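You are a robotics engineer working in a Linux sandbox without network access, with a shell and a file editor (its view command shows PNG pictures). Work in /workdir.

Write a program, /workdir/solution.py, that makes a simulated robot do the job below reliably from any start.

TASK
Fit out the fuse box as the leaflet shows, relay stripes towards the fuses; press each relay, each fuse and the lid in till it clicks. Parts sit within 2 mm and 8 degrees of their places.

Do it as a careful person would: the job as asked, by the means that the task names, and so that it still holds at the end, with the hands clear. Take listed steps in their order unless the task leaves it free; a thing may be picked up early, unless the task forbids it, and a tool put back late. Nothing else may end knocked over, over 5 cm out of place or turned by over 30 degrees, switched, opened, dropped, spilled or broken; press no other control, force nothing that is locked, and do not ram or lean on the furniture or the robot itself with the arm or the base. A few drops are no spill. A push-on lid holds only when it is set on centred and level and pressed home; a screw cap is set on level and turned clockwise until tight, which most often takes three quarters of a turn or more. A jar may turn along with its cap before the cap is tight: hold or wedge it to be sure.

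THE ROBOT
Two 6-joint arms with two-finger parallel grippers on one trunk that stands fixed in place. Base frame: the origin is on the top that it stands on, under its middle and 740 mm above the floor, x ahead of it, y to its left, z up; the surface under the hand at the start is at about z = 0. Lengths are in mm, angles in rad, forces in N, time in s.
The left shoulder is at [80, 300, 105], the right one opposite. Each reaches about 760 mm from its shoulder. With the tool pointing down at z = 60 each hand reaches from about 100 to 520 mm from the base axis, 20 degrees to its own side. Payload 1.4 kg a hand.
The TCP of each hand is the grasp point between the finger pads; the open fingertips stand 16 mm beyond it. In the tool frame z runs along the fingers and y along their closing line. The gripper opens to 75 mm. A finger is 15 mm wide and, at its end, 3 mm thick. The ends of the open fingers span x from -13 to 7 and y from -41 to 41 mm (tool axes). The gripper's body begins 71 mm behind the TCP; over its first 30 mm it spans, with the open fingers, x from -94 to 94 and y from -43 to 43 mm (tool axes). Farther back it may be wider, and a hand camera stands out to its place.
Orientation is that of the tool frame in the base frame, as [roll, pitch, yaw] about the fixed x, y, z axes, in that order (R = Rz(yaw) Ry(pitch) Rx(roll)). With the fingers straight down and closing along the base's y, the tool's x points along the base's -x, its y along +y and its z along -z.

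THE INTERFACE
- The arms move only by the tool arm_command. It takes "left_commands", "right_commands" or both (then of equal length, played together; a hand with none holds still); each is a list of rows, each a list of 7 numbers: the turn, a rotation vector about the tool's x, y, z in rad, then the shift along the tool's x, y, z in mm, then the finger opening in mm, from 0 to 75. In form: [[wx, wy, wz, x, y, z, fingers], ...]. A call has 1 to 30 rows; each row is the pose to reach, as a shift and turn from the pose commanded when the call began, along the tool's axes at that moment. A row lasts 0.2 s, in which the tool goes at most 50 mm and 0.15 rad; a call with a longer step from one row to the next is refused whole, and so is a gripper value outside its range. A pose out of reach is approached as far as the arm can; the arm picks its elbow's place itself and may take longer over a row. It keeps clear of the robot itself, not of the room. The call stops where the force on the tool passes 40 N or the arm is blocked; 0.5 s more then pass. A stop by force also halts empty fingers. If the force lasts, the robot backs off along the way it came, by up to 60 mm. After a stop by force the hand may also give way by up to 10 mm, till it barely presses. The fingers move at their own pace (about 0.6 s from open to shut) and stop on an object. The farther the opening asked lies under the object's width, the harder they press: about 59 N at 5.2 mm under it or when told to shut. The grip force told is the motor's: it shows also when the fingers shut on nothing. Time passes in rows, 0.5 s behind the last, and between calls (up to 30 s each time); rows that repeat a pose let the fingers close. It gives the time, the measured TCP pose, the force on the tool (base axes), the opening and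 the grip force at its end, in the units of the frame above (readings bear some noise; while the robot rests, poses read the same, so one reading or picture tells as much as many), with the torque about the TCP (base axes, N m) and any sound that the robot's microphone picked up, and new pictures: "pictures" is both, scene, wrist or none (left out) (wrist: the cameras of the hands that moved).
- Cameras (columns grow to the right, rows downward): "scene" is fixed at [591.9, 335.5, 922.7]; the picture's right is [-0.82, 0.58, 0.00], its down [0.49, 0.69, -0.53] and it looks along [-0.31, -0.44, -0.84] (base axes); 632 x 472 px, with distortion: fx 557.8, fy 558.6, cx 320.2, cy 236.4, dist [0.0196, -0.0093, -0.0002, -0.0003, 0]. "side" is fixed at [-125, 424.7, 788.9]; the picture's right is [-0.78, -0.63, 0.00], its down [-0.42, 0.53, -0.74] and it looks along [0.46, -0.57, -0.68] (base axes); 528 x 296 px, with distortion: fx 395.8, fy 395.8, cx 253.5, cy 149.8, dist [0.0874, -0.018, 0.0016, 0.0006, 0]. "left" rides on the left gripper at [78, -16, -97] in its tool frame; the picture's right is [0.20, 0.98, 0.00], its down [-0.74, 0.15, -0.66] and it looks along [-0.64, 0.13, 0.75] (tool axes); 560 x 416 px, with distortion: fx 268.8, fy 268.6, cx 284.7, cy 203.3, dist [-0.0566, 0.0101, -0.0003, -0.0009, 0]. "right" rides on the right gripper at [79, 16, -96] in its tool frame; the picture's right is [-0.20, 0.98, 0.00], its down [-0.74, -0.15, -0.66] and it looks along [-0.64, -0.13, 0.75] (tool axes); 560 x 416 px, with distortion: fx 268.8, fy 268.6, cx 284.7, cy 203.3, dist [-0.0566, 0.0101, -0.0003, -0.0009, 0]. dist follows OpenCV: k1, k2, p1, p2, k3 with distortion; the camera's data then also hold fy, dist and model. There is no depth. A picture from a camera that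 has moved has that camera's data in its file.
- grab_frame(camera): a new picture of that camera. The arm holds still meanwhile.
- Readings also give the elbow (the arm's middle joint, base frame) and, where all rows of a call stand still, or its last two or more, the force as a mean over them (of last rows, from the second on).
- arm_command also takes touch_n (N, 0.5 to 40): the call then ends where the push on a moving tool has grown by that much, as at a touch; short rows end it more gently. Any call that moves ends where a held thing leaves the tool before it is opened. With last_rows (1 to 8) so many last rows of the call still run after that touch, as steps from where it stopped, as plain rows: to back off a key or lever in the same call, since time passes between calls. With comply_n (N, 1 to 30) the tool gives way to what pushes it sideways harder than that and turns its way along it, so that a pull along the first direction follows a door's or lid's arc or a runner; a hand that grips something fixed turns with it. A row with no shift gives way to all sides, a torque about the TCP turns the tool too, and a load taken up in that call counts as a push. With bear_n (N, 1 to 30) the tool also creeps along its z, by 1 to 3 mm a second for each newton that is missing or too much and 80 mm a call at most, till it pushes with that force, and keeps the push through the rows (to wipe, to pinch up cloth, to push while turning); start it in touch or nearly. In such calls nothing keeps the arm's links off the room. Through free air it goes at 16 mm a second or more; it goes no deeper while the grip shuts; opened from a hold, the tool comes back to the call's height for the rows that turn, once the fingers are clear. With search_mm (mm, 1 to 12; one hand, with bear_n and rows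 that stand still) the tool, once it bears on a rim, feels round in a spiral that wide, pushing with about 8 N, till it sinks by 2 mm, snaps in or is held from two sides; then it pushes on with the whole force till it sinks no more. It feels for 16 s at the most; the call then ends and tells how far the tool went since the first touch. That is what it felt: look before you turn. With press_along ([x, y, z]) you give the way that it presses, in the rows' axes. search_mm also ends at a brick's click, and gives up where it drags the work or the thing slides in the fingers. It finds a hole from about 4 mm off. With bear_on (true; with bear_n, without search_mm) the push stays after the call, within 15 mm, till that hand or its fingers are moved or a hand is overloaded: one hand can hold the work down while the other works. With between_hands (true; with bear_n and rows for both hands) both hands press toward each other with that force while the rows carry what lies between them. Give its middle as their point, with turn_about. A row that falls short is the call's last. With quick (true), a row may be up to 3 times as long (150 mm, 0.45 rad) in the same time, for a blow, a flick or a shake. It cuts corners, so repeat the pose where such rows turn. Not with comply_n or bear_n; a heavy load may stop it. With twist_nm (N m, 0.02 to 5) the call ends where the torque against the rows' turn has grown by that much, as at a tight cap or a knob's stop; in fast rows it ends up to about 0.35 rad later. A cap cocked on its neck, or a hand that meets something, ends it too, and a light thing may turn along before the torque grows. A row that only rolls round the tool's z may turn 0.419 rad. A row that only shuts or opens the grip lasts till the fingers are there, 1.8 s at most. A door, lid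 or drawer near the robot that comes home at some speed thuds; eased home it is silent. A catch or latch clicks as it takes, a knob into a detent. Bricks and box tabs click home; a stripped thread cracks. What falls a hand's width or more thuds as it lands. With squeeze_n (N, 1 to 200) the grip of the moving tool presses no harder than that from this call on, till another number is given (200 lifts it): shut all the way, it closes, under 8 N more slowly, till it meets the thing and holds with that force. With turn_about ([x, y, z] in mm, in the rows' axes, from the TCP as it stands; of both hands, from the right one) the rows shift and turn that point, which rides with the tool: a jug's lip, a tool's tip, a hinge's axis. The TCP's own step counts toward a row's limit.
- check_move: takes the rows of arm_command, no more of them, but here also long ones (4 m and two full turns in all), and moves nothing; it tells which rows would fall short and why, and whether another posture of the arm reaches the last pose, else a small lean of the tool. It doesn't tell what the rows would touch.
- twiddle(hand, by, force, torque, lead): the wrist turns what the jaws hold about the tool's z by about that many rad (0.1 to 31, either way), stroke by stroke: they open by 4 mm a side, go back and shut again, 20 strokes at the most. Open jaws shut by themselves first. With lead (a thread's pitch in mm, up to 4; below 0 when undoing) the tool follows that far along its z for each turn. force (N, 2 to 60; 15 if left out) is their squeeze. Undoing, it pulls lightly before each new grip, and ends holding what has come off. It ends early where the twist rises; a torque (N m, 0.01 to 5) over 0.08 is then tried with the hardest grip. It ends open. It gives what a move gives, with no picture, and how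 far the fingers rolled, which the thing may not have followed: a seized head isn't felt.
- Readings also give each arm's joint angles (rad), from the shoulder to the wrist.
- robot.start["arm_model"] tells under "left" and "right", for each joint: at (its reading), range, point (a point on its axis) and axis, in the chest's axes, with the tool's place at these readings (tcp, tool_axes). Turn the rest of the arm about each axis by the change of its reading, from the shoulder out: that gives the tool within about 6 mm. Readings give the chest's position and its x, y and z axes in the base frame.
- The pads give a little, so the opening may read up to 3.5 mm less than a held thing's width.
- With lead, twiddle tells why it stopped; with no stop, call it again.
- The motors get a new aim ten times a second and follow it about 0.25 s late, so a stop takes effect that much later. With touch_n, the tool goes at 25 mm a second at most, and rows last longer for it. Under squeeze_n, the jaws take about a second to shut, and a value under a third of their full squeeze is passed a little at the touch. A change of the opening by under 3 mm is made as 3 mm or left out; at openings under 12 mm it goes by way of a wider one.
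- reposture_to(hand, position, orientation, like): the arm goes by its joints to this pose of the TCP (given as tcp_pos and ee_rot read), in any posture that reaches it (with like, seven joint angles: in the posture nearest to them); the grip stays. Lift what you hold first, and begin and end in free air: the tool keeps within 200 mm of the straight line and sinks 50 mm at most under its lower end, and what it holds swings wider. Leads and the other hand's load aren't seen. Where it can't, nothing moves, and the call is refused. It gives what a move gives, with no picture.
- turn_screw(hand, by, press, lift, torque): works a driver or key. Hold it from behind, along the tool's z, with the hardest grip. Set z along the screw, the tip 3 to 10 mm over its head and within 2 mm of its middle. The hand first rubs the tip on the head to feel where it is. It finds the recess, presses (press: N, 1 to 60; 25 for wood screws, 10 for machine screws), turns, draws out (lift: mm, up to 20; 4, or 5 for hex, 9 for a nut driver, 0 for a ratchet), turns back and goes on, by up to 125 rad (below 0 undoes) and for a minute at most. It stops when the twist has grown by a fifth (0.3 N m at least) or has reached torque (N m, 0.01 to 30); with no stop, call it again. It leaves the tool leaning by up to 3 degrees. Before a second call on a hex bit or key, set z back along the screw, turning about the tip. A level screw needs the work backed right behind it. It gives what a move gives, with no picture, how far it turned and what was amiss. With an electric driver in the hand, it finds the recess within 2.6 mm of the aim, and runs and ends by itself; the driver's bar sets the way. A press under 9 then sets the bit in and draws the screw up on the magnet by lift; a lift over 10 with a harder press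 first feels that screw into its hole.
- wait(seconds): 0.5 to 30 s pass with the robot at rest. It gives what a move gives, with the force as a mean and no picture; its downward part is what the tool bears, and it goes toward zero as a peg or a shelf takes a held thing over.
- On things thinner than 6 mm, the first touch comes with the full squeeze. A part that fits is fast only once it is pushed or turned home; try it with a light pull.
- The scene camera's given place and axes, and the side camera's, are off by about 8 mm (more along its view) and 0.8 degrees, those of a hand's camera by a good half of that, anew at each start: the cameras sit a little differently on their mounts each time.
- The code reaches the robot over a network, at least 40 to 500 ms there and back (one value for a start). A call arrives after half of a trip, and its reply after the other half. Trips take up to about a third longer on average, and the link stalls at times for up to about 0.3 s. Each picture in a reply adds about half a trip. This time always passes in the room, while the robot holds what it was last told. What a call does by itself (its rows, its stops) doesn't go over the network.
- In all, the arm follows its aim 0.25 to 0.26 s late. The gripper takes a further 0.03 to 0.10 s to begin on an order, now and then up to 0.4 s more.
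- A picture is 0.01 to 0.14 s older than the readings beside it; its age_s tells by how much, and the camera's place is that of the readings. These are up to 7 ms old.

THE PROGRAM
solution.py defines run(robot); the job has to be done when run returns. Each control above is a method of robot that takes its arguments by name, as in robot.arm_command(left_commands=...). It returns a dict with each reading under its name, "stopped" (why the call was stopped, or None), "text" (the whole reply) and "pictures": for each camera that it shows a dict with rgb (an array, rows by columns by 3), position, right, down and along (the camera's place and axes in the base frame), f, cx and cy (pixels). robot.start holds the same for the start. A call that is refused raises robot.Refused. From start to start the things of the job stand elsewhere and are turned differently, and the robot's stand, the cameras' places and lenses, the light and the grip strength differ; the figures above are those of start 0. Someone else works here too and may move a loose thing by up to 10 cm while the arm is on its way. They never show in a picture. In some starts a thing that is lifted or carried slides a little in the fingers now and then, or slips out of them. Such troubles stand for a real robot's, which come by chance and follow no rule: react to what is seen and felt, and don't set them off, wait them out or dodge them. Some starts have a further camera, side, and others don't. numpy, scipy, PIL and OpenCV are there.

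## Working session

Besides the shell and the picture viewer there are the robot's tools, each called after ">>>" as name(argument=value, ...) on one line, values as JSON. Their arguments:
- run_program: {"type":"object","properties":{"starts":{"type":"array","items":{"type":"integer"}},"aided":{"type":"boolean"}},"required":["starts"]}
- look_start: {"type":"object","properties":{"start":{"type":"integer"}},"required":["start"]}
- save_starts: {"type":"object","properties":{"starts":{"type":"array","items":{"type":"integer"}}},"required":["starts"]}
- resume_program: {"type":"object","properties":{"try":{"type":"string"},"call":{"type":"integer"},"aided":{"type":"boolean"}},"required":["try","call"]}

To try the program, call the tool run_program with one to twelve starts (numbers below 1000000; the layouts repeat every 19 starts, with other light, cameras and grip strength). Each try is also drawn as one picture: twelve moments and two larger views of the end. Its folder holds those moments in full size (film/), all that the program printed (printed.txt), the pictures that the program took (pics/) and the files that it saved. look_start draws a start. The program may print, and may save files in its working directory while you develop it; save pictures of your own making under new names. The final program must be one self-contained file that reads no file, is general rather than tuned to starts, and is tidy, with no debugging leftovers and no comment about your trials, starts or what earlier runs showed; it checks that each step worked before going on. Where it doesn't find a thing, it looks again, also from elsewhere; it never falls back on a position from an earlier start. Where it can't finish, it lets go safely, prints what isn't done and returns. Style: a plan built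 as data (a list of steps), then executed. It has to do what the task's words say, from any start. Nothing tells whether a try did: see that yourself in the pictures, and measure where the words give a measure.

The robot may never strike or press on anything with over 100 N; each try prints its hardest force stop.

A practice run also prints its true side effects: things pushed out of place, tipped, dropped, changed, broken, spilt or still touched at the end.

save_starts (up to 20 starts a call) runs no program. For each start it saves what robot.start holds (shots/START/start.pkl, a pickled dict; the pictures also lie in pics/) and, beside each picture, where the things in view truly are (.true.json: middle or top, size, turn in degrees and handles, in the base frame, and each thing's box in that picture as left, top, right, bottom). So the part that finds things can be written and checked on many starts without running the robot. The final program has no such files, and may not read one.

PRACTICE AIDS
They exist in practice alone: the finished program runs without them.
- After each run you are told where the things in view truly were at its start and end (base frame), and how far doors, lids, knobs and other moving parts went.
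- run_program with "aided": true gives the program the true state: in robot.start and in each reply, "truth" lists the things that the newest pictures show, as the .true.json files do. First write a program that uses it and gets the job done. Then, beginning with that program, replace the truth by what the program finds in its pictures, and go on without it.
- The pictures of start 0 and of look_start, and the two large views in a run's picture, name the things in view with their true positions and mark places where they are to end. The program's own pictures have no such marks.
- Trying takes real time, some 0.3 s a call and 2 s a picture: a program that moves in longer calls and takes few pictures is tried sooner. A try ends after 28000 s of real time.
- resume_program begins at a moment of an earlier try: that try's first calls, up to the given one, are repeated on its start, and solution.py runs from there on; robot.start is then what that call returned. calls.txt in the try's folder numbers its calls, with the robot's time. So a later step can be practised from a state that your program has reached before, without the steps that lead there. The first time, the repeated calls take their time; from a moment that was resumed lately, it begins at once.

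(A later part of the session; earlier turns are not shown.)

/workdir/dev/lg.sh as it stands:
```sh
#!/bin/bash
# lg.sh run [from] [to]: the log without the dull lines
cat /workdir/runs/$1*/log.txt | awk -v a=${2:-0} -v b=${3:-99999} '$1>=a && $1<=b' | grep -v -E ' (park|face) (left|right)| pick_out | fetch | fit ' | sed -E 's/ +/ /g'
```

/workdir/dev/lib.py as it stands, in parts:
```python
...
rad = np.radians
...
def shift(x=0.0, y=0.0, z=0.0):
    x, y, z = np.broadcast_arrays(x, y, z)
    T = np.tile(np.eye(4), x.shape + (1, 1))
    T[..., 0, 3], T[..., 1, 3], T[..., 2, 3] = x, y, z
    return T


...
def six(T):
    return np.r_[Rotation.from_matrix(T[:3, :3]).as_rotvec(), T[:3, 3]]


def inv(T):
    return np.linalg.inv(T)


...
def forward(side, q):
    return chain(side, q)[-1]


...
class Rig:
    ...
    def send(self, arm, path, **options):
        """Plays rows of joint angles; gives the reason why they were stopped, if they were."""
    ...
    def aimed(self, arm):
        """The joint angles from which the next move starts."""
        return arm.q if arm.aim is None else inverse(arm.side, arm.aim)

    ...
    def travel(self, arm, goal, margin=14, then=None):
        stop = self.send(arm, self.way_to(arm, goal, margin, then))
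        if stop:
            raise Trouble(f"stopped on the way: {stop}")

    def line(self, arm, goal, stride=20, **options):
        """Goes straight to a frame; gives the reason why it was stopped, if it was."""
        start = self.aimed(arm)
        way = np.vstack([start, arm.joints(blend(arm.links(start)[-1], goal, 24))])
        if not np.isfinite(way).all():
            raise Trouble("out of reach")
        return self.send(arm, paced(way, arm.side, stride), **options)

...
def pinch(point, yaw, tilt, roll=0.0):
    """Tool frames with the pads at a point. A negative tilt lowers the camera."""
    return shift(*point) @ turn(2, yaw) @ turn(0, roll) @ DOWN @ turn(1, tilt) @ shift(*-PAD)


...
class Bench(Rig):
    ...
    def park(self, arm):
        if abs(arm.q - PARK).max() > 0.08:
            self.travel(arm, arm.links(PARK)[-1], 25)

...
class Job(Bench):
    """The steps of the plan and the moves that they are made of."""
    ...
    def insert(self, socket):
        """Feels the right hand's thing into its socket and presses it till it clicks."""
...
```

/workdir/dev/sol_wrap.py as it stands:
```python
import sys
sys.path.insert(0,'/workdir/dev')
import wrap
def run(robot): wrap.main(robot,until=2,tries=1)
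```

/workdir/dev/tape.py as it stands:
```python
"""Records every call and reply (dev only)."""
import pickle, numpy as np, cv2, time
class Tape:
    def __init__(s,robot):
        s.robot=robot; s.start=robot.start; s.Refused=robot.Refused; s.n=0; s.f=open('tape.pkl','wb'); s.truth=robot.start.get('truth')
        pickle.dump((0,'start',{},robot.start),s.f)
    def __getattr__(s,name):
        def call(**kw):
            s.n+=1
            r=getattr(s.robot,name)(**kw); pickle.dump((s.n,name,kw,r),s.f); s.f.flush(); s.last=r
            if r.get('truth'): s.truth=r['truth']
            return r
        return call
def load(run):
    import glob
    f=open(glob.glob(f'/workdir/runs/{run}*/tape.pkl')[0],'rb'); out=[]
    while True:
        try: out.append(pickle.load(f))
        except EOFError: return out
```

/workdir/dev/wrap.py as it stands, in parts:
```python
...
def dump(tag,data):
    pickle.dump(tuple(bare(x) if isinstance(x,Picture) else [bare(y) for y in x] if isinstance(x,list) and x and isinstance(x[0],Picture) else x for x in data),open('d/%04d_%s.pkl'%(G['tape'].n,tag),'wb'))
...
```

>>> run_program(starts=[0,1,2,3], aided=true)

```text
start 0: the program ran to its end; ended at 573 s after 277 calls; force stops 3, the hardest at 40 N; side effects: none; picture: runs/025_start0/film.png
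truly, at the start (base frame, mm): fuse box middle [310.0, -190.0, 25.0], turned -90.0 degrees; red fuse middle [410.0, -51.0, 4.0], turned 2.0 degrees; yellow fuse middle [129.0, -90.0, 4.0], turned -120.0 degrees; green fuse middle [501.0, 72.0, 4.0], turned 76.0 degrees; blue fuse middle [202.0, -164.0, 4.0], turned 39.0 degrees; yellow fuse middle [358.0, 224.0, 4.0], turned -18.0 degrees; orange fuse middle [324.0, 112.0, 24.0], turned 90.0 degrees; green fuse middle [324.0, 67.0, 24.0], turned 90.0 degrees; red fuse middle [466.0, -32.0, 4.0], turned -165.0 degrees; grey relay middle [387.0, 122.0, 28.0], turned 90.0 degrees; white relay middle [387.0, 58.0, 28.0], turned 90.0 degrees; grey relay middle [449.0, -119.0, 14.0], turned -157.0 degrees; teal relay middle [282.0, 202.0, 14.0], turned 19.0 degrees; clear lid middle [309.0, -490.0, 40.0], turned 156.0 degrees; lid board middle [356.0, -443.0, 5.0], turned -90.0 degrees; black plug middle [327.0, 467.0, 8.0], turned 0.0 degrees
truly, at the end (base frame, mm): fuse box middle [413.0, 136.0, 25.0], turned 26.0 degrees; red fuse middle [421.0, -17.0, 4.0], turned 10.0 degrees; yellow fuse middle [129.0, -90.0, 4.0], turned -120.0 degrees; green fuse middle [495.0, 82.0, 5.0], turned 83.0 degrees; blue fuse middle [202.0, -164.0, 4.0], turned 39.0 degrees; yellow fuse middle [297.0, 416.0, 4.0], turned 23.0 degrees; orange fuse middle [258.0, 305.0, 24.0], turned 113.0 degrees; green fuse middle [276.0, 263.0, 24.0], turned 112.0 degrees; red fuse middle [469.0, -27.0, 4.0], turned -141.0 degrees; grey relay middle [316.0, 122.0, 58.0], turned -154.0 degrees; white relay middle [334.0, 228.0, 34.0], turned -145.0 degrees; grey relay middle [491.0, 268.0, 14.0], turned 69.0 degrees; teal relay middle [232.0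, 388.0, 14.0], turned 41.0 degrees; clear lid middle [309.0, -490.0, 40.0], turned 156.0 degrees; fuse and relay board middle [295.0, 296.0, 10.0], turned -67.0 degrees; red plug middle [257.0, 422.0, 8.0], turned 0.0 degrees
relay 2, white: the white relay doesn't go in
relay 2, white: stopped on the way: stopped in row 15 (right hand): the force on the tool passed its limit at 40 N (the readings are from after the stop); the commanded pose is now the measured one
relay 2, white: the white relay is no longer where it was
GAVE UP at 2 relay 2, white call 277

start 1: the program ran to its end; ended at 505 s after 282 calls; force stops 3, the hardest at 44 N; side effects: relay is still touched; picture: runs/025_start1/film.png
truly, at the start (base frame, mm): fuse box middle [356.0, -124.0, 25.0], turned -174.0 degrees; red fuse middle [120.0, 232.0, 4.0], turned 155.0 degrees; yellow fuse middle [407.0, 27.0, 4.0], turned -86.0 degrees; green fuse middle [531.0, 89.0, 4.0], turned 135.0 degrees; yellow fuse middle [187.0, 36.0, 4.0], turned 97.0 degrees; orange fuse middle [324.0, 163.0, 24.0], turned 90.0 degrees; green fuse middle [324.0, 118.0, 24.0], turned 90.0 degrees; red fuse middle [445.0, 295.0, 4.0], turned -106.0 degrees; grey relay middle [387.0, 172.0, 28.0], turned 90.0 degrees; white relay middle [387.0, 108.0, 28.0], turned 90.0 degrees; grey relay middle [517.0, 205.0, 14.0], turned -123.0 degrees; teal relay middle [338.0, 296.0, 14.0], turned -61.0 degrees; clear lid middle [309.0, -408.0, 40.0], turned 153.0 degrees; lid board middle [306.0, -383.0, 5.0], turned -102.0 degrees; fuse and relay board middle [355.0, 140.0, 10.0], turned -90.0 degrees; red plug middle [257.0, 472.0, 8.0], turned 0.0 degrees
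truly, at the end (base frame, mm): fuse box middle [275.0, -63.0, 25.0], turned -155.0 degrees; red fuse middle [120.0, 232.0, 4.0], turned 155.0 degrees; yellow fuse middle [284.0, 36.0, 4.0], turned -64.0 degrees; green fuse middle [531.0, 89.0, 4.0], turned 135.0 degrees; blue fuse middle [209.0, 170.0, 4.0], turned 97.0 degrees; yellow fuse middle [187.0, 36.0, 4.0], turned 97.0 degrees; orange fuse middle [318.0, 178.0, 24.0], turned 91.0 degrees; green fuse middle [319.0, 133.0, 24.0], turned 91.0 degrees; red fuse middle [445.0, 295.0, 4.0], turned -106.0 degrees; grey relay middle [372.0, -51.0, 58.0], turned 24.0 degrees; white relay middle [381.0, 125.0, 28.0], turned 92.0 degrees; grey relay middle [372.0, -45.0, 99.0], turned 26.0 degrees; teal relay middle [338.0, 296.0, 14.0], turned -61.0 degrees; clear lid middle [309.0, -408.0, 40.0], turned 153.0 degrees; fuse and relay board middle [348.0, 157.0, 10.0], turned -89.0 degrees; fuse box leaflet middle [627.0, -162.0, 133.0], turned -90.0 degrees
relay 1, grey: the grey relay doesn't go in
relay 1, grey: stopped on the way: stopped in row 9 (right hand): the held thing left the tool; the commanded pose is now the measured one
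relay 1, grey: the grey relay doesn't go in
GAVE UP at 1 relay 1, grey call 282

start 2: the program ran to its end; ended at 616 s after 341 calls; force stops 1, the hardest at 40 N; side effects: relay is still touched; fuse case is still touched; picture: runs/025_start2/film.png
truly, at the start (base frame, mm): fuse box middle [329.0, -57.0, 25.0], turned -19.0 degrees; red fuse middle [411.0, 382.0, 4.0], turned -26.0 degrees; yellow fuse middle [198.0, 275.0, 4.0], turned 117.0 degrees; green fuse middle [55.0, 98.0, 4.0], turned 116.0 degrees; blue fuse middle [335.0, 106.0, 4.0], turned 7.0 degrees; yellow fuse middle [440.0, 98.0, 4.0], turned -166.0 degrees; orange fuse middle [324.0, 262.0, 24.0], turned 90.0 degrees; green fuse middle [324.0, 217.0, 24.0], turned 90.0 degrees; red fuse middle [283.0, 379.0, 4.0], turned 166.0 degrees; grey relay middle [387.0, 272.0, 28.0], turned 90.0 degrees; white relay middle [387.0, 208.0, 28.0], turned 90.0 degrees; grey relay middle [503.0, 155.0, 14.0], turned -98.0 degrees; teal relay middle [456.0, 359.0, 14.0], turned 35.0 degrees; clear lid middle [309.0, -302.0, 40.0], turned 162.0 degrees; fuse and relay board middle [354.0, 240.0, 10.0], turned -90.0 degrees; lid board middle [344.0, -327.0, 5.0], turned -100.0 degrees
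truly, at the end (base frame, mm): fuse box middle [329.0, -57.0, 25.0], turned -19.0 degrees; red fuse middle [411.0, 382.0, 4.0], turned -26.0 degrees; yellow fuse middle [198.0, 275.0, 4.0], turned 117.0 degrees; green fuse middle [55.0, 98.0, 4.0], turned 116.0 degrees; blue fuse middle [335.0, 106.0, 4.0], turned 7.0 degrees; yellow fuse middle [440.0, 98.0, 4.0], turned -166.0 degrees; orange fuse middle [324.0, 262.0, 24.0], turned 90.0 degrees; green fuse middle [324.0, 217.0, 24.0], turned 90.0 degrees; red fuse middle [283.0, 379.0, 4.0], turned 166.0 degrees; grey relay middle [259.0, 131.0, 38.0], turned -29.0 degrees; white relay middle [387.0, 208.0, 28.0], turned 90.0 degrees; grey relay middle [503.0, 155.0, 14.0], turned -98.0 degrees; teal relay middle [456.0, 359.0, 14.0], turned 35.0 degrees; clear lid middle [309.0, -302.0, 40.0], turned 162.0 degrees; fuse and relay board middle [354.0, 240.0, 10.0], turned -90.0 degrees; fuse box leaflet middle [630.0, -40.0, 133.0], turned -90.0 degrees
relay 1, grey: the grey relay doesn't go in
relay 1, grey: the grey relay doesn't go in
relay 1, grey: the right hand didn't get round the part
GAVE UP at 1 relay 1, grey call 341

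start 3: the program ran to its end; ended at 611 s after 326 calls; force stops 1, the hardest at 40 N; side effects: relay is still touched; picture: runs/025_start3/film.png
truly, at the start (base frame, mm): fuse box middle [310.0, -40.0, 25.0], turned -90.0 degrees; red fuse middle [165.0, 37.0, 4.0], turned 107.0 degrees; yellow fuse middle [272.0, 366.0, 4.0], turned 89.0 degrees; green fuse middle [462.0, 20.0, 4.0], turned 24.0 degrees; blue fuse middle [170.0, 380.0, 4.0], turned 174.0 degrees; yellow fuse middle [342.0, 396.0, 4.0], turned 48.0 degrees; orange fuse middle [324.0, 262.0, 24.0], turned 90.0 degrees; green fuse middle [324.0, 217.0, 24.0], turned 90.0 degrees; red fuse middle [534.0, 325.0, 4.0], turned -63.0 degrees; grey relay middle [387.0, 272.0, 28.0], turned 90.0 degrees; white relay middle [387.0, 208.0, 28.0], turned 90.0 degrees; grey relay middle [497.0, 203.0, 14.0], turned 96.0 degrees; teal relay middle [498.0, 104.0, 14.0], turned 22.0 degrees; clear lid middle [312.0, -367.0, 40.0], turned 142.0 degrees; fuse and relay board middle [354.0, 240.0, 10.0], turned -90.0 degrees; lid board middle [348.0, -324.0, 5.0], turned -90.0 degrees
truly, at the end (base frame, mm): fuse box middle [310.0, -40.0, 25.0], turned -90.0 degrees; red fuse middle [165.0, 37.0, 4.0], turned 107.0 degrees; yellow fuse middle [272.0, 366.0, 4.0], turned 89.0 degrees; green fuse middle [462.0, 20.0, 4.0], turned 24.0 degrees; blue fuse middle [170.0, 380.0, 4.0], turned 174.0 degrees; yellow fuse middle [342.0, 396.0, 4.0], turned 48.0 degrees; orange fuse middle [324.0, 262.0, 24.0], turned 90.0 degrees; green fuse middle [324.0, 217.0, 24.0], turned 90.0 degrees; red fuse middle [534.0, 325.0, 4.0], turned -63.0 degrees; grey relay middle [205.0, 13.0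, 116.0], turned 145.0 degrees; white relay middle [387.0, 208.0, 28.0], turned 90.0 degrees; grey relay middle [497.0, 203.0, 14.0], turned 96.0 degrees; teal relay middle [498.0, 104.0, 14.0], turned 22.0 degrees; clear lid middle [312.0, -367.0, 40.0], turned 142.0 degrees; fuse and relay board middle [354.0, 240.0, 10.0], turned -90.0 degrees; lid board middle [348.0, -324.0, 5.0], turned -90.0 degrees
relay 1, grey: the grey relay doesn't go in
relay 1, grey: the right hand didn't get round the part
relay 1, grey: the right hand didn't get round the part
GAVE UP at 1 relay 1, grey call 326
```

```bash
cd /workdir; dev/lg.sh 025_start0 | awk '/STEP 2/{p=1} p' | awk '/insert/{p=1} p' | cut -c1-170 | head -90
```

```text
 178 363.8 insert [ 0. 0. 0. -31. 30. 0.]
 178 363.8 hover right [ 0. 0. 0. -31. 30. 0.]
 179 368.5 sight right [ 0. 0. 0. -31. 30. 0.]
 180 368.5 held white play 3 moved [-0.1 0.4 0.1 -0.5 0. 0.6] share 0.97 at [ 342.5 -155.1 113.3] true white relay [ 340. -156. 109.]
 180 368.5 -> [ -0.1 -0.1 -90.1 340.3 -158.4 50. ]
 180 368.5 -> [ -0.1 -0.1 -90.1 340.3 -158.4 50. ]
 181 370.7 at [-1.8 0.3 6. ] deg [-0.1 0.1 -0.2] cmd [ 0. -0. 7.] rows 3 F [4.7 1.9 1.8] 
 181 370.7 sight right [ 0. 0. 0. -31. 30. 0.]
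 182 370.7 held white play 3 moved [ 0.3 0.7 -0.3 0.3 0. -0.3] share 0.97 at [ 340.1 -156.6 80.2] true white relay [ 338. -158. 76.]
 182 370.7 -> [ -0. -0.2 -90.2 340.4 -158.3 50.2]
 183 372.4 at [-0.9 -0.6 0.5] deg [-0.8 -0. 0.1] cmd [-0.4 -0.2 4. ] rows 1 F [-3.9 -0.4 -1.8] 
 184 373.5 at [-0.4 -0.3 1.5] deg [-0.6 0. -0. ] cmd [1.2 0.5 6.1] rows 1 F [ 0.6 0.7 -1.1] 
 185 374.6 at [-0.2 -0.6 2.7] deg [-0.6 0. -0. ] cmd [1. 0.3 7.6] rows 1 F [-0.9 0. -0.6] 
 186 376.5 at [-1.3 1.2 -1.7] deg [-0.2 0.3 0.2] cmd [ 0.6 0.1 -6. ] rows 5 F [-0.7 0.7 5.3] 
 187 381.0 at [-0.9 1.7 -1.6] deg [0.4 0.5 0.1] cmd [ 0.5 2.6 -5.2] rows 18 F [-2.1 -0.5 2.6] 
 188 382.2 at [-0.8 1.7 -1.5] deg [0.5 0.5 0.1] cmd [ 0.9 0.2 -6. ] rows 1 F [ 0.9 -0.4 3.7] 
 189 386.6 at [-0.5 4. -1.7] deg [0.7 0.9 0.1] cmd [ 3.4 3.7 -5.2] rows 18 F [-2.4 -0.5 1.8] 
 190 388.1 at [-2.5 2.8 -1.5] deg [0.7 0.9 0.4] cmd [ 0.1 -0.1 -6. ] rows 3 F [ 0. -0.1 3.5] 
 191 393.8 at [-3.4 3.4 -1.3] deg [1.4 0.2 0.1] cmd [-2.5 -3.8 -5.2] rows 24 F [2.4 0.4 3.1] 
 192 395.4 at [-1.1 5.2 -1.5] deg [ 1.3 0.4 -0.1] cmd [ 1.7 0.6 -6. ] rows 3 F [-0.8 1.1 4.6] 
 192 395.4 press right
 193 397.8 at [-0.9 4.3 -2.9] deg [3.1 1.4 0.2] cmd [ 1.8 0.7 -6. ] rows 8 F [-5.5 -1.8 22.8] 25.0
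 193 397.8 -> False
 194 399.3 at [-1.2 5. -1.6] deg [1.8 0.7 0.2] cmd [-0.7 4.4 20.1] rows 3 F [-4.4 -1.1 6.4] 
 195 400.8 at [0.4 2.3 5.8] deg [ 0. -0.1 0.2] cmd [-1.1 4.2 41.7] rows 3 F [-2.1 1.2 -3.9] 
 196 402.1 at [ 0.2 2.6 17.6] deg [-0.1 -0.2 0.1] cmd [-1.4 4. 55.7] rows 2 F [-0.9 -1.1 -1.5] 
 197 403.7 at [ 0.1 -0.5 -3.1] deg [-0.9 -0.4 0. ] cmd [-0.8 -0.4 7. ] rows 4 F [-2. -2.5 16.2] 
 197 403.7 sight right [ 0. 0. 0. -31. 30. 0.]
 198 403.7 held white play 3 moved [ 0. 0.4 -0.1 0.1 0.1 -0.3] share 0.96 at [ 339.7 -158.2 71.4] true white relay [ 339. -160. 69.]
 198 403.7 -> [ -0.2 -0. -90. 339.9 -157.4 48.5]
 199 405.5 at [ 0.7 -0.6 -1.5] deg [-0.8 -0.4 -0.1] cmd [-0.4 -0.2 4. ] rows 1 F [-3. -1.4 20.5] 
 200 406.6 at [ 0.6 -0.8 -1.3] deg [-0.8 -0.4 0. ] cmd [-1. -0.2 7.2] rows 1 F [-2.4 -1.1 16.3] 
 201 407.7 at [ 1.3 -0.4 -1.1] deg [-0.8 -0.4 -0.1] cmd [-1. 0.1 10.4] rows 1 F [-3. -2. 13.5] 
 202 409.9 at [ 0.6 -0.9 -2.6] deg [-0.3 -0.2 0.1] cmd [-1.6 -0.2 -6. ] rows 6 F [-5.1 -2.5 24. ] 
 203 414.3 !! arm_command stopped: None heard: snap
 203 414.3 at [ 0.3 1.3 -12.4] deg [-0.7 -0.7 0.2] cmd [-0.6 3. -6.1] rows 18 F [-4. -1.9 20.8] 
 204 415.8 at [ 0.4 1.2 -12.2] deg [-0.5 -0.5 0.1] cmd [-1.6 -0.2 -6. ] rows 2 F [-2.3 -0.1 18.7] 
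 204 415.8 press right
 205 418.2 at [ 0.7 1.1 -13.3] deg [ 0.1 -0.2 0.2] cmd [-1. 0.1 -6. ] rows 8 F [-4. -2.3 23. ] 25.0
 205 418.2 -> False
 206 419.7 at [ 0.8 1.1 -11.6] deg [-0.7 -0.7 0.1] cmd [1.1 1.3 9.7] rows 3 F [-3.4 -1.5 8.8] 
 207 421.2 at [ 0.7 1.9 -10. ] deg [-2.2 -1.3 0. ] cmd [ 1.8 1.5 31. ] rows 3 F [-0.3 -0.8 -5.2] 
 208 422.5 !! arm_command stopped: None heard: pop
 208 422.5 at [1.3 1.4 9.3] deg [-3. -1.5 -0.4] cmd [ 2. 1.6 50.5] rows 2 F [ 0.2 1.1 -2.4] 
 209 424.3 !! arm_command stopped: None heard: snap
 209 424.3 at [ -0.1 0.9 -11.8] deg [-1. -0.6 -0.3] cmd [-0.5 -0.3 7. ] rows 4 F [-0.5 -1.4 14. ] 
 209 424.3 sight right [ 0. 0. 0. -31. 30. 0.]
 210 424.3 held white play 3 moved [ 1. -0.9 -0. 1.8 0.3 -1.5] share 0.87 at [ 338.9 -156.9 61.4] true white relay [ 340. -159. 58.]
 210 424.3 -> [ -0.3 -0.1 -90.1 339.5 -157.5 48.9]
 211 426.0 at [ 1.6 0.2 -11.8] deg [-0.3 -0.8 -0.6] cmd [1.1 0.5 4. ] rows 1 F [-4.5 0.5 14.7] 
 212 427.1 at [ 1.5 0.3 -11. ] deg [-0.9 -1.2 -0.4] cmd [-0.7 -0.2 13.4] rows 1 F [-3.7 -2.5 6. ] 
 213 428.3 at [ 0.9 -0.1 -10.7] deg [-1.2 -1.2 -0.4] cmd [-1.4 -0.7 22.4] rows 1 F [-5. -2.4 -0.6] 
 214 430.9 at [ 0.9 -0.1 -12.2] deg [-0.2 -0.8 -0.3] cmd [-1.7 -0.8 -6. ] rows 9 F [-6.5 -1.1 19.5] 
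 215 435.4 at [ 0.4 -0.8 -15.7] deg [ 0.1 -0.8 -0. ] cmd [ -1.3 2. -15.7] rows 18 F [-8.5 -4. 22.5] 
 216 437.2 at [ 1.3 0.3 -12.6] deg [ 0.3 -0.6 -0.2] cmd [-0.2 -0.1 -6. ] rows 4 F [-8.2 -1.6 16.9] 
 217 441.7 at [ 1.7 -0. -15.8] deg [-0. -0.6 -0.1] cmd [ 1.4 2.9 -15.7] rows 18 F [-9.8 -2.4 23.2] 
 218 443.4 at [ -0. -0.4 -12.5] deg [ 0.3 -0.4 0.1] cmd [-1.3 -0.6 -6. ] rows 4 F [-6.7 -4.4 15.3] 
 219 449.1 at [ -0.8 -1.5 -14.4] deg [ 0.8 -0.8 0.2] cmd [ -4.1 -4.3 -15.7] rows 24 F [-3.3 -2.4 25.2] 
 220 450.8 at [ 1.1 0.3 -12.6] deg [ 0.4 -0.8 -0.2] cmd [-0.2 -0.1 -6. ] rows 4 F [-7.2 -2.8 18.7] 
 220 450.8 press right
 221 453.4 at [ 1.1 -0.3 -15.9] deg [ 0.1 -0.9 -0.2] cmd [-0.2 -0.1 -6. ] rows 8 F [-6. -2.2 25.3] 25.0
 222 455.8 at [ 1.1 -0.4 -16. ] deg [ 0.3 -0.8 -0.1] cmd [ 1. -0.4 -15.9] rows 8 F [-5.7 -2.7 26.2] 25.0
 222 455.8 -> False
 223 457.4 at [ 0.1 -0.2 -11.7] deg [-0.5 -1. -0. ] cmd [ 0.8 -0.6 7. ] rows 3 F [-6.3 -4. 10.9] 
 224 458.7 at [ 0.3 0.3 -10.5] deg [-1.6 -1.4 0. ] cmd [ 0.4 -0.9 25.7] rows 2 F [-5.5 -2.1 -0.4] 
 225 459.9 at [-0. 0.3 -8.8] deg [-2.9 -2.1 -0.2] cmd [-0.5 -1.5 43.1] rows 2 F [-3.9 -2.3 -9.9] 
 226 461.2 at [-0.5 -2. -7.7] deg [-4.2 -2.3 -0.1] cmd [-1.5 -2. 58.9] rows 2 F [ -4.3 -2.9 -18.6] 
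 227 463.0 at [ -0.6 -1.1 -11.4] deg [-1.7 -0.5 0.1] cmd [ 0. -0. 7.] rows 4 F [-1.7 -0.4 15.7] 
 227 463.0 sight right [ 0. 0. 0. -31. 30. 0.]
 228 463.0 held white play 3 moved [ 1. -0.4 -0.3 1.5 0.1 -1.3] share 0.67 at [ 337.1 -156.6 62.2] true white relay [ 339. -158. 58.]
 228 463.0 -> [ -0.1 0.1 -89.7 338.8 -157. 48.7]
 229 464.7 at [ 1.2 -1.6 -10.6] deg [-1.1 -0.7 -0.2] cmd [1.1 0.5 4. ] rows 1 F [-2.8 0.9 17.2] 
 230 465.8 at [ 1.2 -1.6 -10.3] deg [-1.1 -0.7 -0.4] cmd [-0.3 0.8 12.8] rows 1 F [-6.3 -1. 9.3] 
 231 467.0 at [ 1. -1.7 -9.6] deg [-2.2 -1.3 -0.3] cmd [-0.8 1.4 21.3] rows 1 F [-5.2 -1.1 5.2] 
 232 469.5 at [ 0.9 -1.8 -11.2] deg [-0.8 -0.5 -0.1] cmd [-1.2 1.2 -6. ] rows 8 F [-6.7 -2.7 23.5] 
 233 473.9 at [ 0.5 -2.7 -14.6] deg [-0.7 -0.4 0.2] cmd [ -2.1 3.4 -14.7] rows 18 F [-10.6 -3.2 27.7] 
 234 475.7 at [ 0.9 -1.9 -13.1] deg [-0.8 -0.5 0.1] cmd [-0.3 1.7 -6. ] rows 4 F [-8.5 -1.5 21.2] 
 234 475.7 press right
 235 478.2 at [ 1.3 -2.4 -14.5] deg [-0.9 -0.6 0. ] cmd [-0.2 1.7 -6. ] rows 8 F [-6.7 -1.7 25.4] 25.0
 235 478.2 -> False
 236 479.7 at [ 0.8 -1.9 -10.2] deg [-1.5 -0.8 0.1] cmd [ 1.4 -2.4 8.5] rows 3 F [-8. -4. 9.4] 
 237 481.1 at [ 0.3 -1.6 -9. ] deg [-2.5 -1. 0. ] cmd [ 1. -2.6 27.1] rows 2 F [-4.9 -0.1 -1.5] 
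 238 482.4 at [ 0.2 -1.1 -7.6] deg [-3.8 -1.5 -0.2] cmd [ 0.6 -2.9 44.6] rows 2 F [ -4.7 -1.2 -11.8] 
 239 483.8 at [ 0.6 -1.6 -6.4] deg [-5.8 -2.5 -0.4] cmd [-0.5 -3.5 60.7] rows 2 F [ -6.9 -3. -19.8] 
 239 483.8 TROUBLE the white relay doesn't go in
 239 483.8 recover
 241 487.1 lay_down right
 243 491.6 !! arm_command stopped: stopped in row 15 (right hand): the force on the tool passed its limit at 40 N (the readings are from after the stop); the commanded po
 243 491.6 TROUBLE stopped on the way: stopped in row 15 (right hand): the force on the tool passed its limit at 40 N (the readings are from after the stop); the commande
 243 491.6 recover
```

```bash
cd /workdir; cp solution.py dev/sol_wrap.py; cat > solution.py <<'EOF'
import sys,pickle
sys.path.insert(0,'/workdir/dev')
from lib import *
def run(robot):
    job=Job(robot); L,R=job.arms; out=[]
    job.park(L)
    def go(tag,path):
        job.send(R,np.array(path)); r=job.reply; out.append((tag,np.array(path),R.q.copy(),R.force,np.array(r['right_moment']),r['time']))
    rng=np.random.default_rng(1)
    for k,(p,yaw) in enumerate((((340,-150,140),0),((250,0,140),1.9))):
        job.travel(R,pinch(p,yaw,rad(-20))); q0=job.aimed(R)
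        for d in np.r_[0:10,10:-10:-1,-10:1]: go(('stair',k),[q0+rad(0.08)*d*np.array([1,1,1,2,3,3])])
        for i in range(14):
            go(('jump',k),[q0+rad(1.2)*rng.normal(size=6)]); go(('back',k),[q0])
            if i<4: go(('rest',k),[q0]*10)
        for amp in (.2,.4,.8):
          for i in range(6):
            go(('jump',k),[q0+rad(1.2)*rng.normal(size=6)])
            go(('dither',k,amp),[q0+rad(amp)*np.array([1,1,1,1.5,1.5,1.5])*(-1)**j*(1-j/14) for j in range(15)])
    pickle.dump(out,open('probe.pkl','wb'))
EOF
python3 - <<'EOF'
import sys; sys.path.insert(0,'/workdir/dev')
from tape import load
for n,name,kw,r in load('025_start0'):
    if n in (193,243): print(n,{k:v for k,v in r.items() if not k.startswith(('left','chest','truth','text','right'))})
EOF
```

```text
193 {'stopped': None, 'time': 397.8, 'stops so far': '1, the hardest at 40 N'}
243 {'stopped': 'stopped in row 15 (right hand): the force on the tool passed its limit at 40 N (the readings are from after the stop); the commanded pose is now the measured one', 'time': 491.6, 'heard': 'pop', 'stops so far': '2, the hardest at 40 N', 'stopped in row 15 (right hand)': 'the force on the tool passed its limit at 40 N (the readings are from after the stop); the commanded pose is now the measured one'}
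```

>>> run_program(starts=[0,1])

```text
start 0: the program ran to its end; ended at 368 s after 224 calls; force stops 0; side effects: none; picture: runs/026_start0/film.png
truly, at the start (base frame, mm): fuse box middle [310.0, -190.0, 25.0], turned -90.0 degrees; red fuse middle [410.0, -51.0, 4.0], turned 2.0 degrees; yellow fuse middle [129.0, -90.0, 4.0], turned -120.0 degrees; green fuse middle [501.0, 72.0, 4.0], turned 76.0 degrees; blue fuse middle [202.0, -164.0, 4.0], turned 39.0 degrees; yellow fuse middle [358.0, 224.0, 4.0], turned -18.0 degrees; orange fuse middle [324.0, 112.0, 24.0], turned 90.0 degrees; green fuse middle [324.0, 67.0, 24.0], turned 90.0 degrees; red fuse middle [466.0, -32.0, 4.0], turned -165.0 degrees; grey relay middle [387.0, 122.0, 28.0], turned 90.0 degrees; white relay middle [387.0, 58.0, 28.0], turned 90.0 degrees; grey relay middle [449.0, -119.0, 14.0], turned -157.0 degrees; teal relay middle [282.0, 202.0, 14.0], turned 19.0 degrees; clear lid middle [309.0, -490.0, 40.0], turned 156.0 degrees; lid board middle [356.0, -443.0, 5.0], turned -90.0 degrees; black plug middle [327.0, 467.0, 8.0], turned 0.0 degrees
truly, at the end (base frame, mm): fuse box middle [310.0, -190.0, 25.0], turned -90.0 degrees; red fuse middle [410.0, -51.0, 4.0], turned 2.0 degrees; yellow fuse middle [129.0, -90.0, 4.0], turned -120.0 degrees; green fuse middle [501.0, 72.0, 4.0], turned 76.0 degrees; blue fuse middle [202.0, -164.0, 4.0], turned 39.0 degrees; yellow fuse middle [358.0, 224.0, 4.0], turned -18.0 degrees; orange fuse middle [324.0, 112.0, 24.0], turned 90.0 degrees; green fuse middle [324.0, 67.0, 24.0], turned 90.0 degrees; red fuse middle [466.0, -32.0, 4.0], turned -165.0 degrees; grey relay middle [387.0, 122.0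, 28.0], turned 90.0 degrees; white relay middle [387.0, 58.0, 28.0], turned 90.0 degrees; grey relay middle [449.0, -119.0, 14.0], turned -157.0 degrees; teal relay middle [282.0, 202.0, 14.0], turned 19.0 degrees; clear lid middle [309.0, -490.0, 40.0], turned 156.0 degrees; fuse and relay board middle [355.0, 90.0, 10.0], turned -90.0 degrees; red plug middle [292.0, 457.0, 8.0], turned 0.0 degrees

start 1: the program ran to its end; ended at 308 s after 224 calls; force stops 0; side effects: none; picture: runs/026_start1/film.png
truly, at the start (base frame, mm): fuse box middle [356.0, -124.0, 25.0], turned -174.0 degrees; red fuse middle [120.0, 232.0, 4.0], turned 155.0 degrees; yellow fuse middle [407.0, 27.0, 4.0], turned -86.0 degrees; green fuse middle [531.0, 89.0, 4.0], turned 135.0 degrees; yellow fuse middle [187.0, 36.0, 4.0], turned 97.0 degrees; orange fuse middle [324.0, 163.0, 24.0], turned 90.0 degrees; green fuse middle [324.0, 118.0, 24.0], turned 90.0 degrees; red fuse middle [445.0, 295.0, 4.0], turned -106.0 degrees; grey relay middle [387.0, 172.0, 28.0], turned 90.0 degrees; white relay middle [387.0, 108.0, 28.0], turned 90.0 degrees; grey relay middle [517.0, 205.0, 14.0], turned -123.0 degrees; teal relay middle [338.0, 296.0, 14.0], turned -61.0 degrees; clear lid middle [309.0, -408.0, 40.0], turned 153.0 degrees; lid board middle [306.0, -383.0, 5.0], turned -102.0 degrees; fuse and relay board middle [355.0, 140.0, 10.0], turned -90.0 degrees; red plug middle [257.0, 472.0, 8.0], turned 0.0 degrees
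truly, at the end (base frame, mm): fuse box middle [356.0, -124.0, 25.0], turned -174.0 degrees; red fuse middle [120.0, 232.0, 4.0], turned 155.0 degrees; yellow fuse middle [407.0, 27.0, 4.0], turned -86.0 degrees; green fuse middle [531.0, 89.0, 4.0], turned 135.0 degrees; blue fuse middle [214.0, 167.0, 4.0], turned 96.0 degrees; yellow fuse middle [187.0, 36.0, 4.0], turned 97.0 degrees; orange fuse middle [324.0, 163.0, 24.0], turned 90.0 degrees; green fuse middle [324.0, 118.0, 24.0], turned 90.0 degrees; red fuse middle [445.0, 295.0, 4.0], turned -106.0 degrees; grey relay middle [387.0, 172.0, 28.0], turned 90.0 degrees; white relay middle [387.0, 108.0, 28.0], turned 90.0 degrees; grey relay middle [517.0, 205.0, 14.0], turned -123.0 degrees; teal relay middle [338.0, 296.0, 14.0], turned -61.0 degrees; clear lid middle [309.0, -408.0, 40.0], turned 153.0 degrees; fuse and relay board middle [355.0, 140.0, 10.0], turned -90.0 degrees; red plug middle [257.0, 472.0, 8.0], turned 0.0 degrees
```

```bash
cd /workdir/dev; cat > plot.py <<'EOF'
import numpy as np, cv2
def panel(series,w=400,h=250,title='',lines=True):
    im=np.full((h,w,3),255,np.uint8); X=np.concatenate([s[0] for s in series]); Y=np.concatenate([s[1] for s in series])
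    x0,x1,y0,y1=np.nanmin(X),np.nanmax(X),np.nanmin(Y),np.nanmax(Y); x1+=1e-9; y1+=1e-9
    px=lambda x,y:(int(35+(x-x0)/(x1-x0)*(w-45)),int(h-18-(y-y0)/(y1-y0)*(h-36)))
    for v in np.linspace(y0,y1,5): cv2.putText(im,'%.2f'%v,(0,px(x0,v)[1]+3),0,.33,(0,0,0)); cv2.line(im,px(x0,v),px(x1,v),(230,)*3)
    for v in np.linspace(x0,x1,5): cv2.putText(im,'%.2f'%v,(px(v,y0)[0]-15,h-4),0,.33,(0,0,0))
    if y0<0<y1: cv2.line(im,px(x0,0),px(x1,0),(150,)*3)
    if x0<0<x1: cv2.line(im,px(0,y0),px(0,y1),(150,)*3)
    for (x,y),c in zip(series,[(200,0,0),(0,0,220),(0,150,0),(0,140,220),(200,0,200),(0,0,0)]*9):
        P=[px(a,b) for a,b in zip(x,y) if np.isfinite(a+b)]
        for p in P: cv2.circle(im,p,2,c,-1)
        if lines: cv2.polylines(im,[np.array(P)],False,c)
    cv2.putText(im,title,(40,12),0,.45,(0,0,0)); return im
def sheet(ims,cols):
    while len(ims)%cols: ims.append(ims[0]*0)
    cv2.imwrite('/workdir/v/a.png',np.vstack([np.hstack(ims[i:i+cols]) for i in range(0,len(ims),cols)]))
EOF
cat > t_fr.py <<'EOF'
import pickle,numpy as np
from plot import *
np.set_printoptions(precision=2,suppress=True,linewidth=200)
D=[pickle.load(open(f'/workdir/runs/026_start{s}/probe.pkl','rb')) for s in (0,1)]
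ims=[]
for j in range(6):
    S=[]
    for d in D:
        for k in (0,1):
            r=[x for x in d if x[0]==('stair',k)]; c=np.array([x[1][-1][j] for x in r]); q=np.array([x[2][j] for x in r]); S.append((np.degrees(c-c[0]),np.degrees(q-c[0])))
    ims.append(panel(S,title='joint %d'%(j+1)))
for j in range(6):
    S=[]
    for d in D:
        for k in (0,1):
            P=np.array([(b[1][-1][j]-a[2][j],b[2][j]-b[1][-1][j]) for a,b in zip(d,d[1:]) if b[0] in (('back',k),('jump',k))]); S.append(tuple(np.degrees(P.T)))
    ims.append(panel(S,title='miss vs step, joint %d'%(j+1),lines=False))
sheet(ims,3)
for d in D:
    for k in (0,1):
        print('q0',[x for x in d if x[0]==('stair',k)][0][1][0])
        for tag in [('back',k),('rest',k)]+[('dither',k,a) for a in (.2,.4,.8)]:
            e=np.degrees([x[2]-x[1][-1] for x in d if x[0]==tag]); print(tag,'mean',e.mean(0),'sd',e.std(0))
EOF
python3 t_fr.py
```

```text
q0 [0.52 0.03 1.68 1.12 1.73 0.49]
('back', 0) mean [-0.07 -0.02  0.25 -0.21  0.03 -0.08] sd [0.18 0.31 0.17 0.22 0.2  0.18]
('rest', 0) mean [-0.14  0.1   0.15 -0.07  0.12  0.12] sd [0.14 0.25 0.09 0.22 0.08 0.19]
('dither', 0, 0.2) mean [ 0.    0.06  0.03 -0.04 -0.06 -0.01] sd [0.07 0.05 0.08 0.08 0.1  0.08]
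('dither', 0, 0.4) mean [ 0.    0.02  0.09 -0.05  0.07  0.13] sd [0.09 0.08 0.16 0.13 0.12 0.12]
('dither', 0, 0.8) mean [-0.02  0.05  0.13 -0.15  0.05  0.03] sd [0.13 0.03 0.16 0.13 0.1  0.08]
q0 [ 0.96  0.22  1.46  1.25  1.28 -0.91]
('back', 1) mean [-0.05 -0.23  0.15 -0.07 -0.01 -0.07] sd [0.2  0.24 0.36 0.32 0.18 0.18]
('rest', 1) mean [ 0.01 -0.16 -0.13  0.18 -0.04 -0.  ] sd [0.18 0.11 0.13 0.18 0.14 0.21]
('dither', 1, 0.2) mean [-0.02 -0.07  0.15 -0.07  0.06  0.04] sd [0.04 0.04 0.16 0.13 0.09 0.11]
('dither', 1, 0.4) mean [-0.04 -0.09  0.28 -0.18  0.    0.05] sd [0.06 0.08 0.21 0.24 0.09 0.08]
('dither', 1, 0.8) mean [-0.   -0.12  0.22 -0.15  0.05  0.05] sd [0.04 0.16 0.14 0.12 0.06 0.12]
q0 [0.52 0.03 1.68 1.12 1.73 0.49]
('back', 0) mean [-0.12 -0.    0.15 -0.06  0.04 -0.09] sd [0.2  0.37 0.29 0.22 0.18 0.17]
('rest', 0) mean [-0.15  0.13  0.01 -0.02  0.12  0.08] sd [0.15 0.17 0.07 0.14 0.1  0.16]
('dither', 0, 0.2) mean [ 0.01  0.11 -0.02  0.07 -0.06 -0.07] sd [0.08 0.12 0.16 0.14 0.06 0.07]
('dither', 0, 0.4) mean [ 0.04  0.03  0.09 -0.05 -0.04 -0.11] sd [0.06 0.11 0.16 0.16 0.12 0.09]
('dither', 0, 0.8) mean [ 0.1  -0.05  0.14 -0.04  0.07 -0.02] sd [0.1  0.1  0.11 0.12 0.1  0.14]
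q0 [ 0.96  0.22  1.46  1.25  1.28 -0.91]
('back', 1) mean [-0.1  -0.16  0.12  0.   -0.08 -0.17] sd [0.2  0.3  0.32 0.31 0.23 0.21]
('rest', 1) mean [ 0.06 -0.47  0.31 -0.01 -0.05 -0.07] sd [0.14 0.23 0.31 0.31 0.26 0.21]
('dither', 1, 0.2) mean [-0.02 -0.01  0.06  0.05 -0.04 -0.03] sd [0.06 0.06 0.1  0.1  0.11 0.05]
('dither', 1, 0.4) mean [ 0.07 -0.03  0.08 -0.04  0.16  0.1 ] sd [0.03 0.04 0.14 0.13 0.08 0.14]
('dither', 1, 0.8) mean [ 0.03 -0.05  0.22 -0.13  0.06 -0.04] sd [0.08 0.16 0.18 0.14 0.08 0.15]
```

View /workdir/v/a.png

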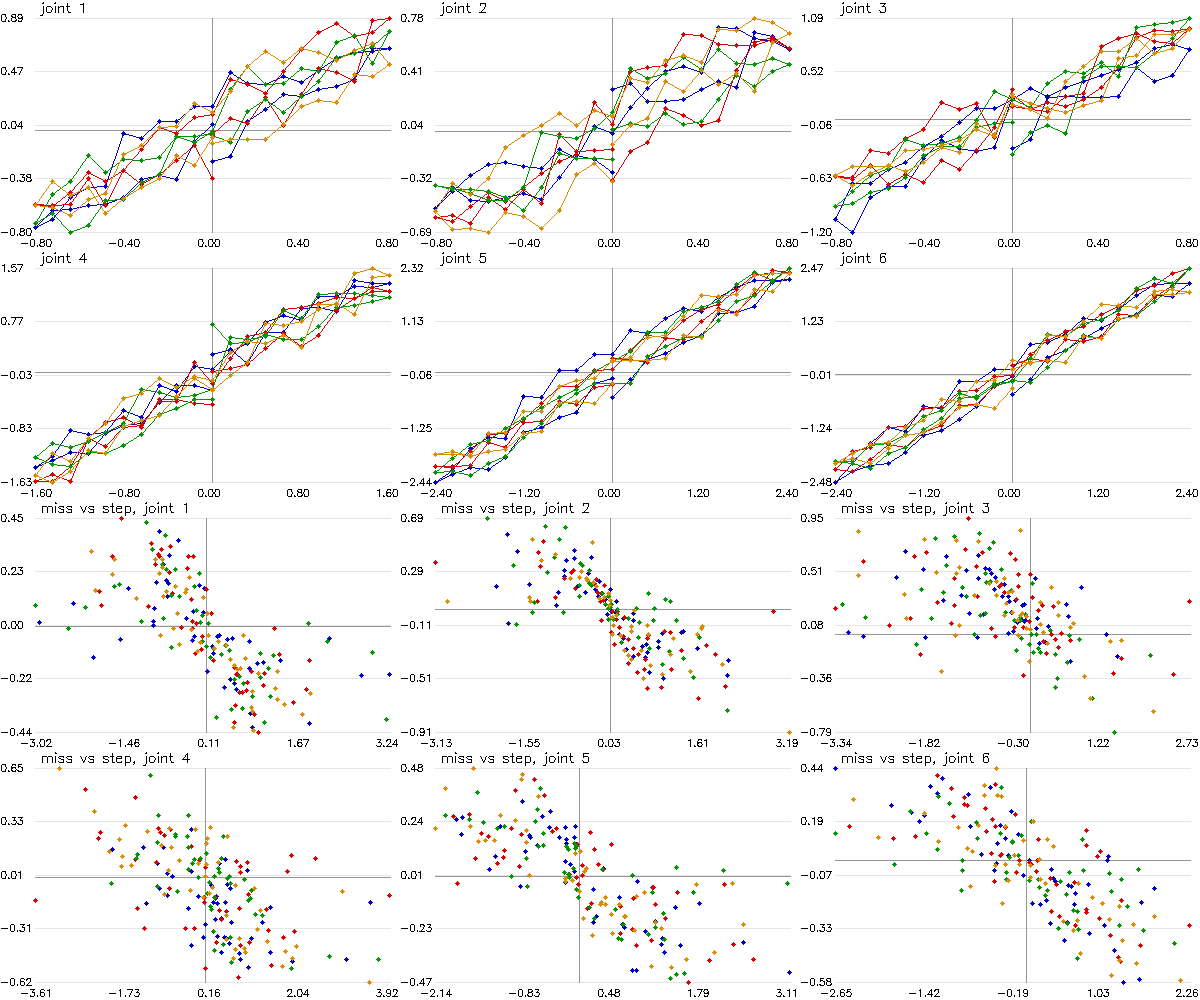

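```bash
cd /workdir/dev; cat > t_fr2.py <<'EOF'
import pickle,numpy as np
from lib import *
np.set_printoptions(precision=2,suppress=True,linewidth=200)
D=[pickle.load(open(f'/workdir/runs/026_start{s}/probe.pkl','rb')) for s in (0,1)]
def err(x):
    A,B=forward(1,x[1][-1])@shift(z=30),forward(1,x[2])@shift(z=30); return np.r_[B[:3,3]-A[:3,3],np.degrees(six(B@inv(A))[:3])]
for d in D:
    for k in (0,1):
        for tag in [('stair',k),('back',k)]+[('dither',k,a) for a in (.2,.4,.8)]:
            e=np.array([err(x) for x in d if x[0]==tag]); print(tag,'mean',e.mean(0),'sd',e.std(0))
d=D[0]
for a,b in zip(d,d[1:]):
    if b[0][0]=='rest': print(err(a),err(b))
def jac(q):
    T=forward(1,q); J=[]
    for j in range(6):
        U=forward(1,q+1e-5*np.eye(6)[j]); J.append(np.r_[(U[:3,3]-T[:3,3])/1e-2,six(U@inv(T))[:3]/1e-5])
    return np.array(J).T
X=np.array([x[2]-x[1][-1] for d in D for x in d]); Y=np.array([jac(x[2]).T@np.r_[x[3],x[4]] for d in D for x in d])
for j in range(6): print(j,np.polyfit(X[:,j],Y[:,j],1),np.corrcoef(X[:,j],Y[:,j])[0,1],Y[:,j].std())
EOF
python3 t_fr2.py
```

```text
('stair', 0) mean [-0.19 -0.06 -0.25 -0.05  0.09  0.01] sd [0.72 0.73 1.17 0.35 0.2  0.23]
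('back', 0) mean [ 0.13 -0.54 -1.01 -0.06  0.01 -0.  ] sd [1.13 0.83 1.54 0.23 0.33 0.29]
('dither', 0, 0.2) mean [-0.05  0.2  -0.49  0.01  0.08  0.03] sd [0.25 0.21 0.26 0.08 0.09 0.1 ]
('dither', 0, 0.4) mean [-0.02 -0.16 -0.51 -0.04  0.02 -0.14] sd [0.3  0.15 0.73 0.07 0.05 0.08]
('dither', 0, 0.8) mean [ 0.27 -0.15 -0.79 -0.04  0.   -0.06] sd [0.51 0.5  0.65 0.07 0.06 0.13]
('stair', 1) mean [-0.31 -0.02 -0.56 -0.07  0.01 -0.02] sd [0.86 0.73 1.28 0.36 0.14 0.15]
('back', 1) mean [ 0.08 -0.47  0.67  0.13 -0.1   0.01] sd [1.19 0.92 1.51 0.22 0.22 0.27]
('dither', 1, 0.2) mean [ 0.09 -0.45 -0.32 -0.05 -0.03 -0.08] sd [0.17 0.36 0.57 0.05 0.07 0.12]
('dither', 1, 0.4) mean [-0.04 -0.43 -0.76 -0.02  0.03 -0.09] sd [0.15 0.41 0.71 0.09 0.09 0.06]
('dither', 1, 0.8) mean [-0.02 -0.32 -0.29  0.01 -0.05 -0.06] sd [0.21 0.35 0.59 0.1  0.1  0.12]
('stair', 0) mean [-0.21  0.06 -0.34 -0.02  0.05  0.02] sd [0.98 0.76 1.34 0.32 0.28 0.19]
('back', 0) mean [ 0.04 -0.99 -0.72 -0.11  0.06 -0.05] sd [1.18 0.86 1.4  0.24 0.3  0.27]
('dither', 0, 0.2) mean [-0.31  0.08 -0.54 -0.05  0.16  0.1 ] sd [0.25 0.37 0.28 0.04 0.11 0.08]
('dither', 0, 0.4) mean [-0.31  0.16 -0.59 -0.04  0.08  0.16] sd [0.46 0.37 0.55 0.1  0.15 0.07]
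('dither', 0, 0.8) mean [-0.53  0.06 -0.43 -0.1   0.01  0.1 ] sd [0.34 0.25 0.49 0.05 0.11 0.13]
('stair', 1) mean [-0.11 -0.29 -0.68 -0.12  0.05 -0.01] sd [0.91 0.65 1.42 0.41 0.16 0.18]
('back', 1) mean [ 0.07 -0.6   0.34  0.09 -0.01  0.08] sd [1.23 1.02 1.28 0.22 0.26 0.23]
('dither', 1, 0.2) mean [-0.3  -0.38 -0.28 -0.06  0.09  0.02] sd [0.22 0.33 0.21 0.12 0.05 0.06]
('dither', 1, 0.4) mean [-0.11 -0.21 -0.3  -0.11 -0.08 -0.06] sd [0.26 0.18 0.69 0.06 0.09 0.13]
('dither', 1, 0.8) mean [-0.13 -0.28 -0.76 -0.07 -0.04  0.05] sd [0.26 0.72 0.57 0.08 0.03 0.11]
[ 0.24 -0.1  -2.33 -0.24  0.2   0.01] [ 0.24 -0.1  -2.33 -0.24  0.2   0.01]
[-0.6  -1.26 -2.28 -0.4   0.49 -0.44] [-0.6  -1.38 -2.28 -0.4   0.49 -0.56]
[ 0.98 -1.24 -0.48 -0.02 -0.08 -0.25] [ 0.88 -1.34 -0.48 -0.02 -0.08 -0.25]
[ 1.8  -1.92  0.07  0.14 -0.31 -0.6 ] [ 0.74 -1.71  0.14  0.08 -0.2  -0.39]
[-0.6   1.24  1.59  0.08 -0.28  0.27] [ 0.02  0.65  1.39  0.06 -0.23  0.  ]
[-2.51 -0.66  1.48 -0.14  0.16  0.23] [-2.29 -0.65  1.48 -0.14  0.16  0.11]
[ 1.16 -0.51  1.51  0.1   0.02 -0.31] [ 1.07 -0.35  1.53  0.22  0.   -0.33]
[-0.    0.25  3.06  0.53 -0.35  0.47] [-0.3  -0.44  1.64  0.31 -0.09  0.31]
0 [13.31  0.01] 0.1685316380522031 0.24848271566313077
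1 [14.56  0.11] 0.14463938980170082 0.41786111044800445
2 [37.33  0.08] 0.16870911831472107 0.9742293319312629
3 [18.24  0.1 ] 0.11372070776169133 0.6466888610454025
4 [-2.77 -0.  ] -0.09341896362936414 0.11823856921870919
5 [2.57 0.  ] 0.10710935839887248 0.09291210586559058
```

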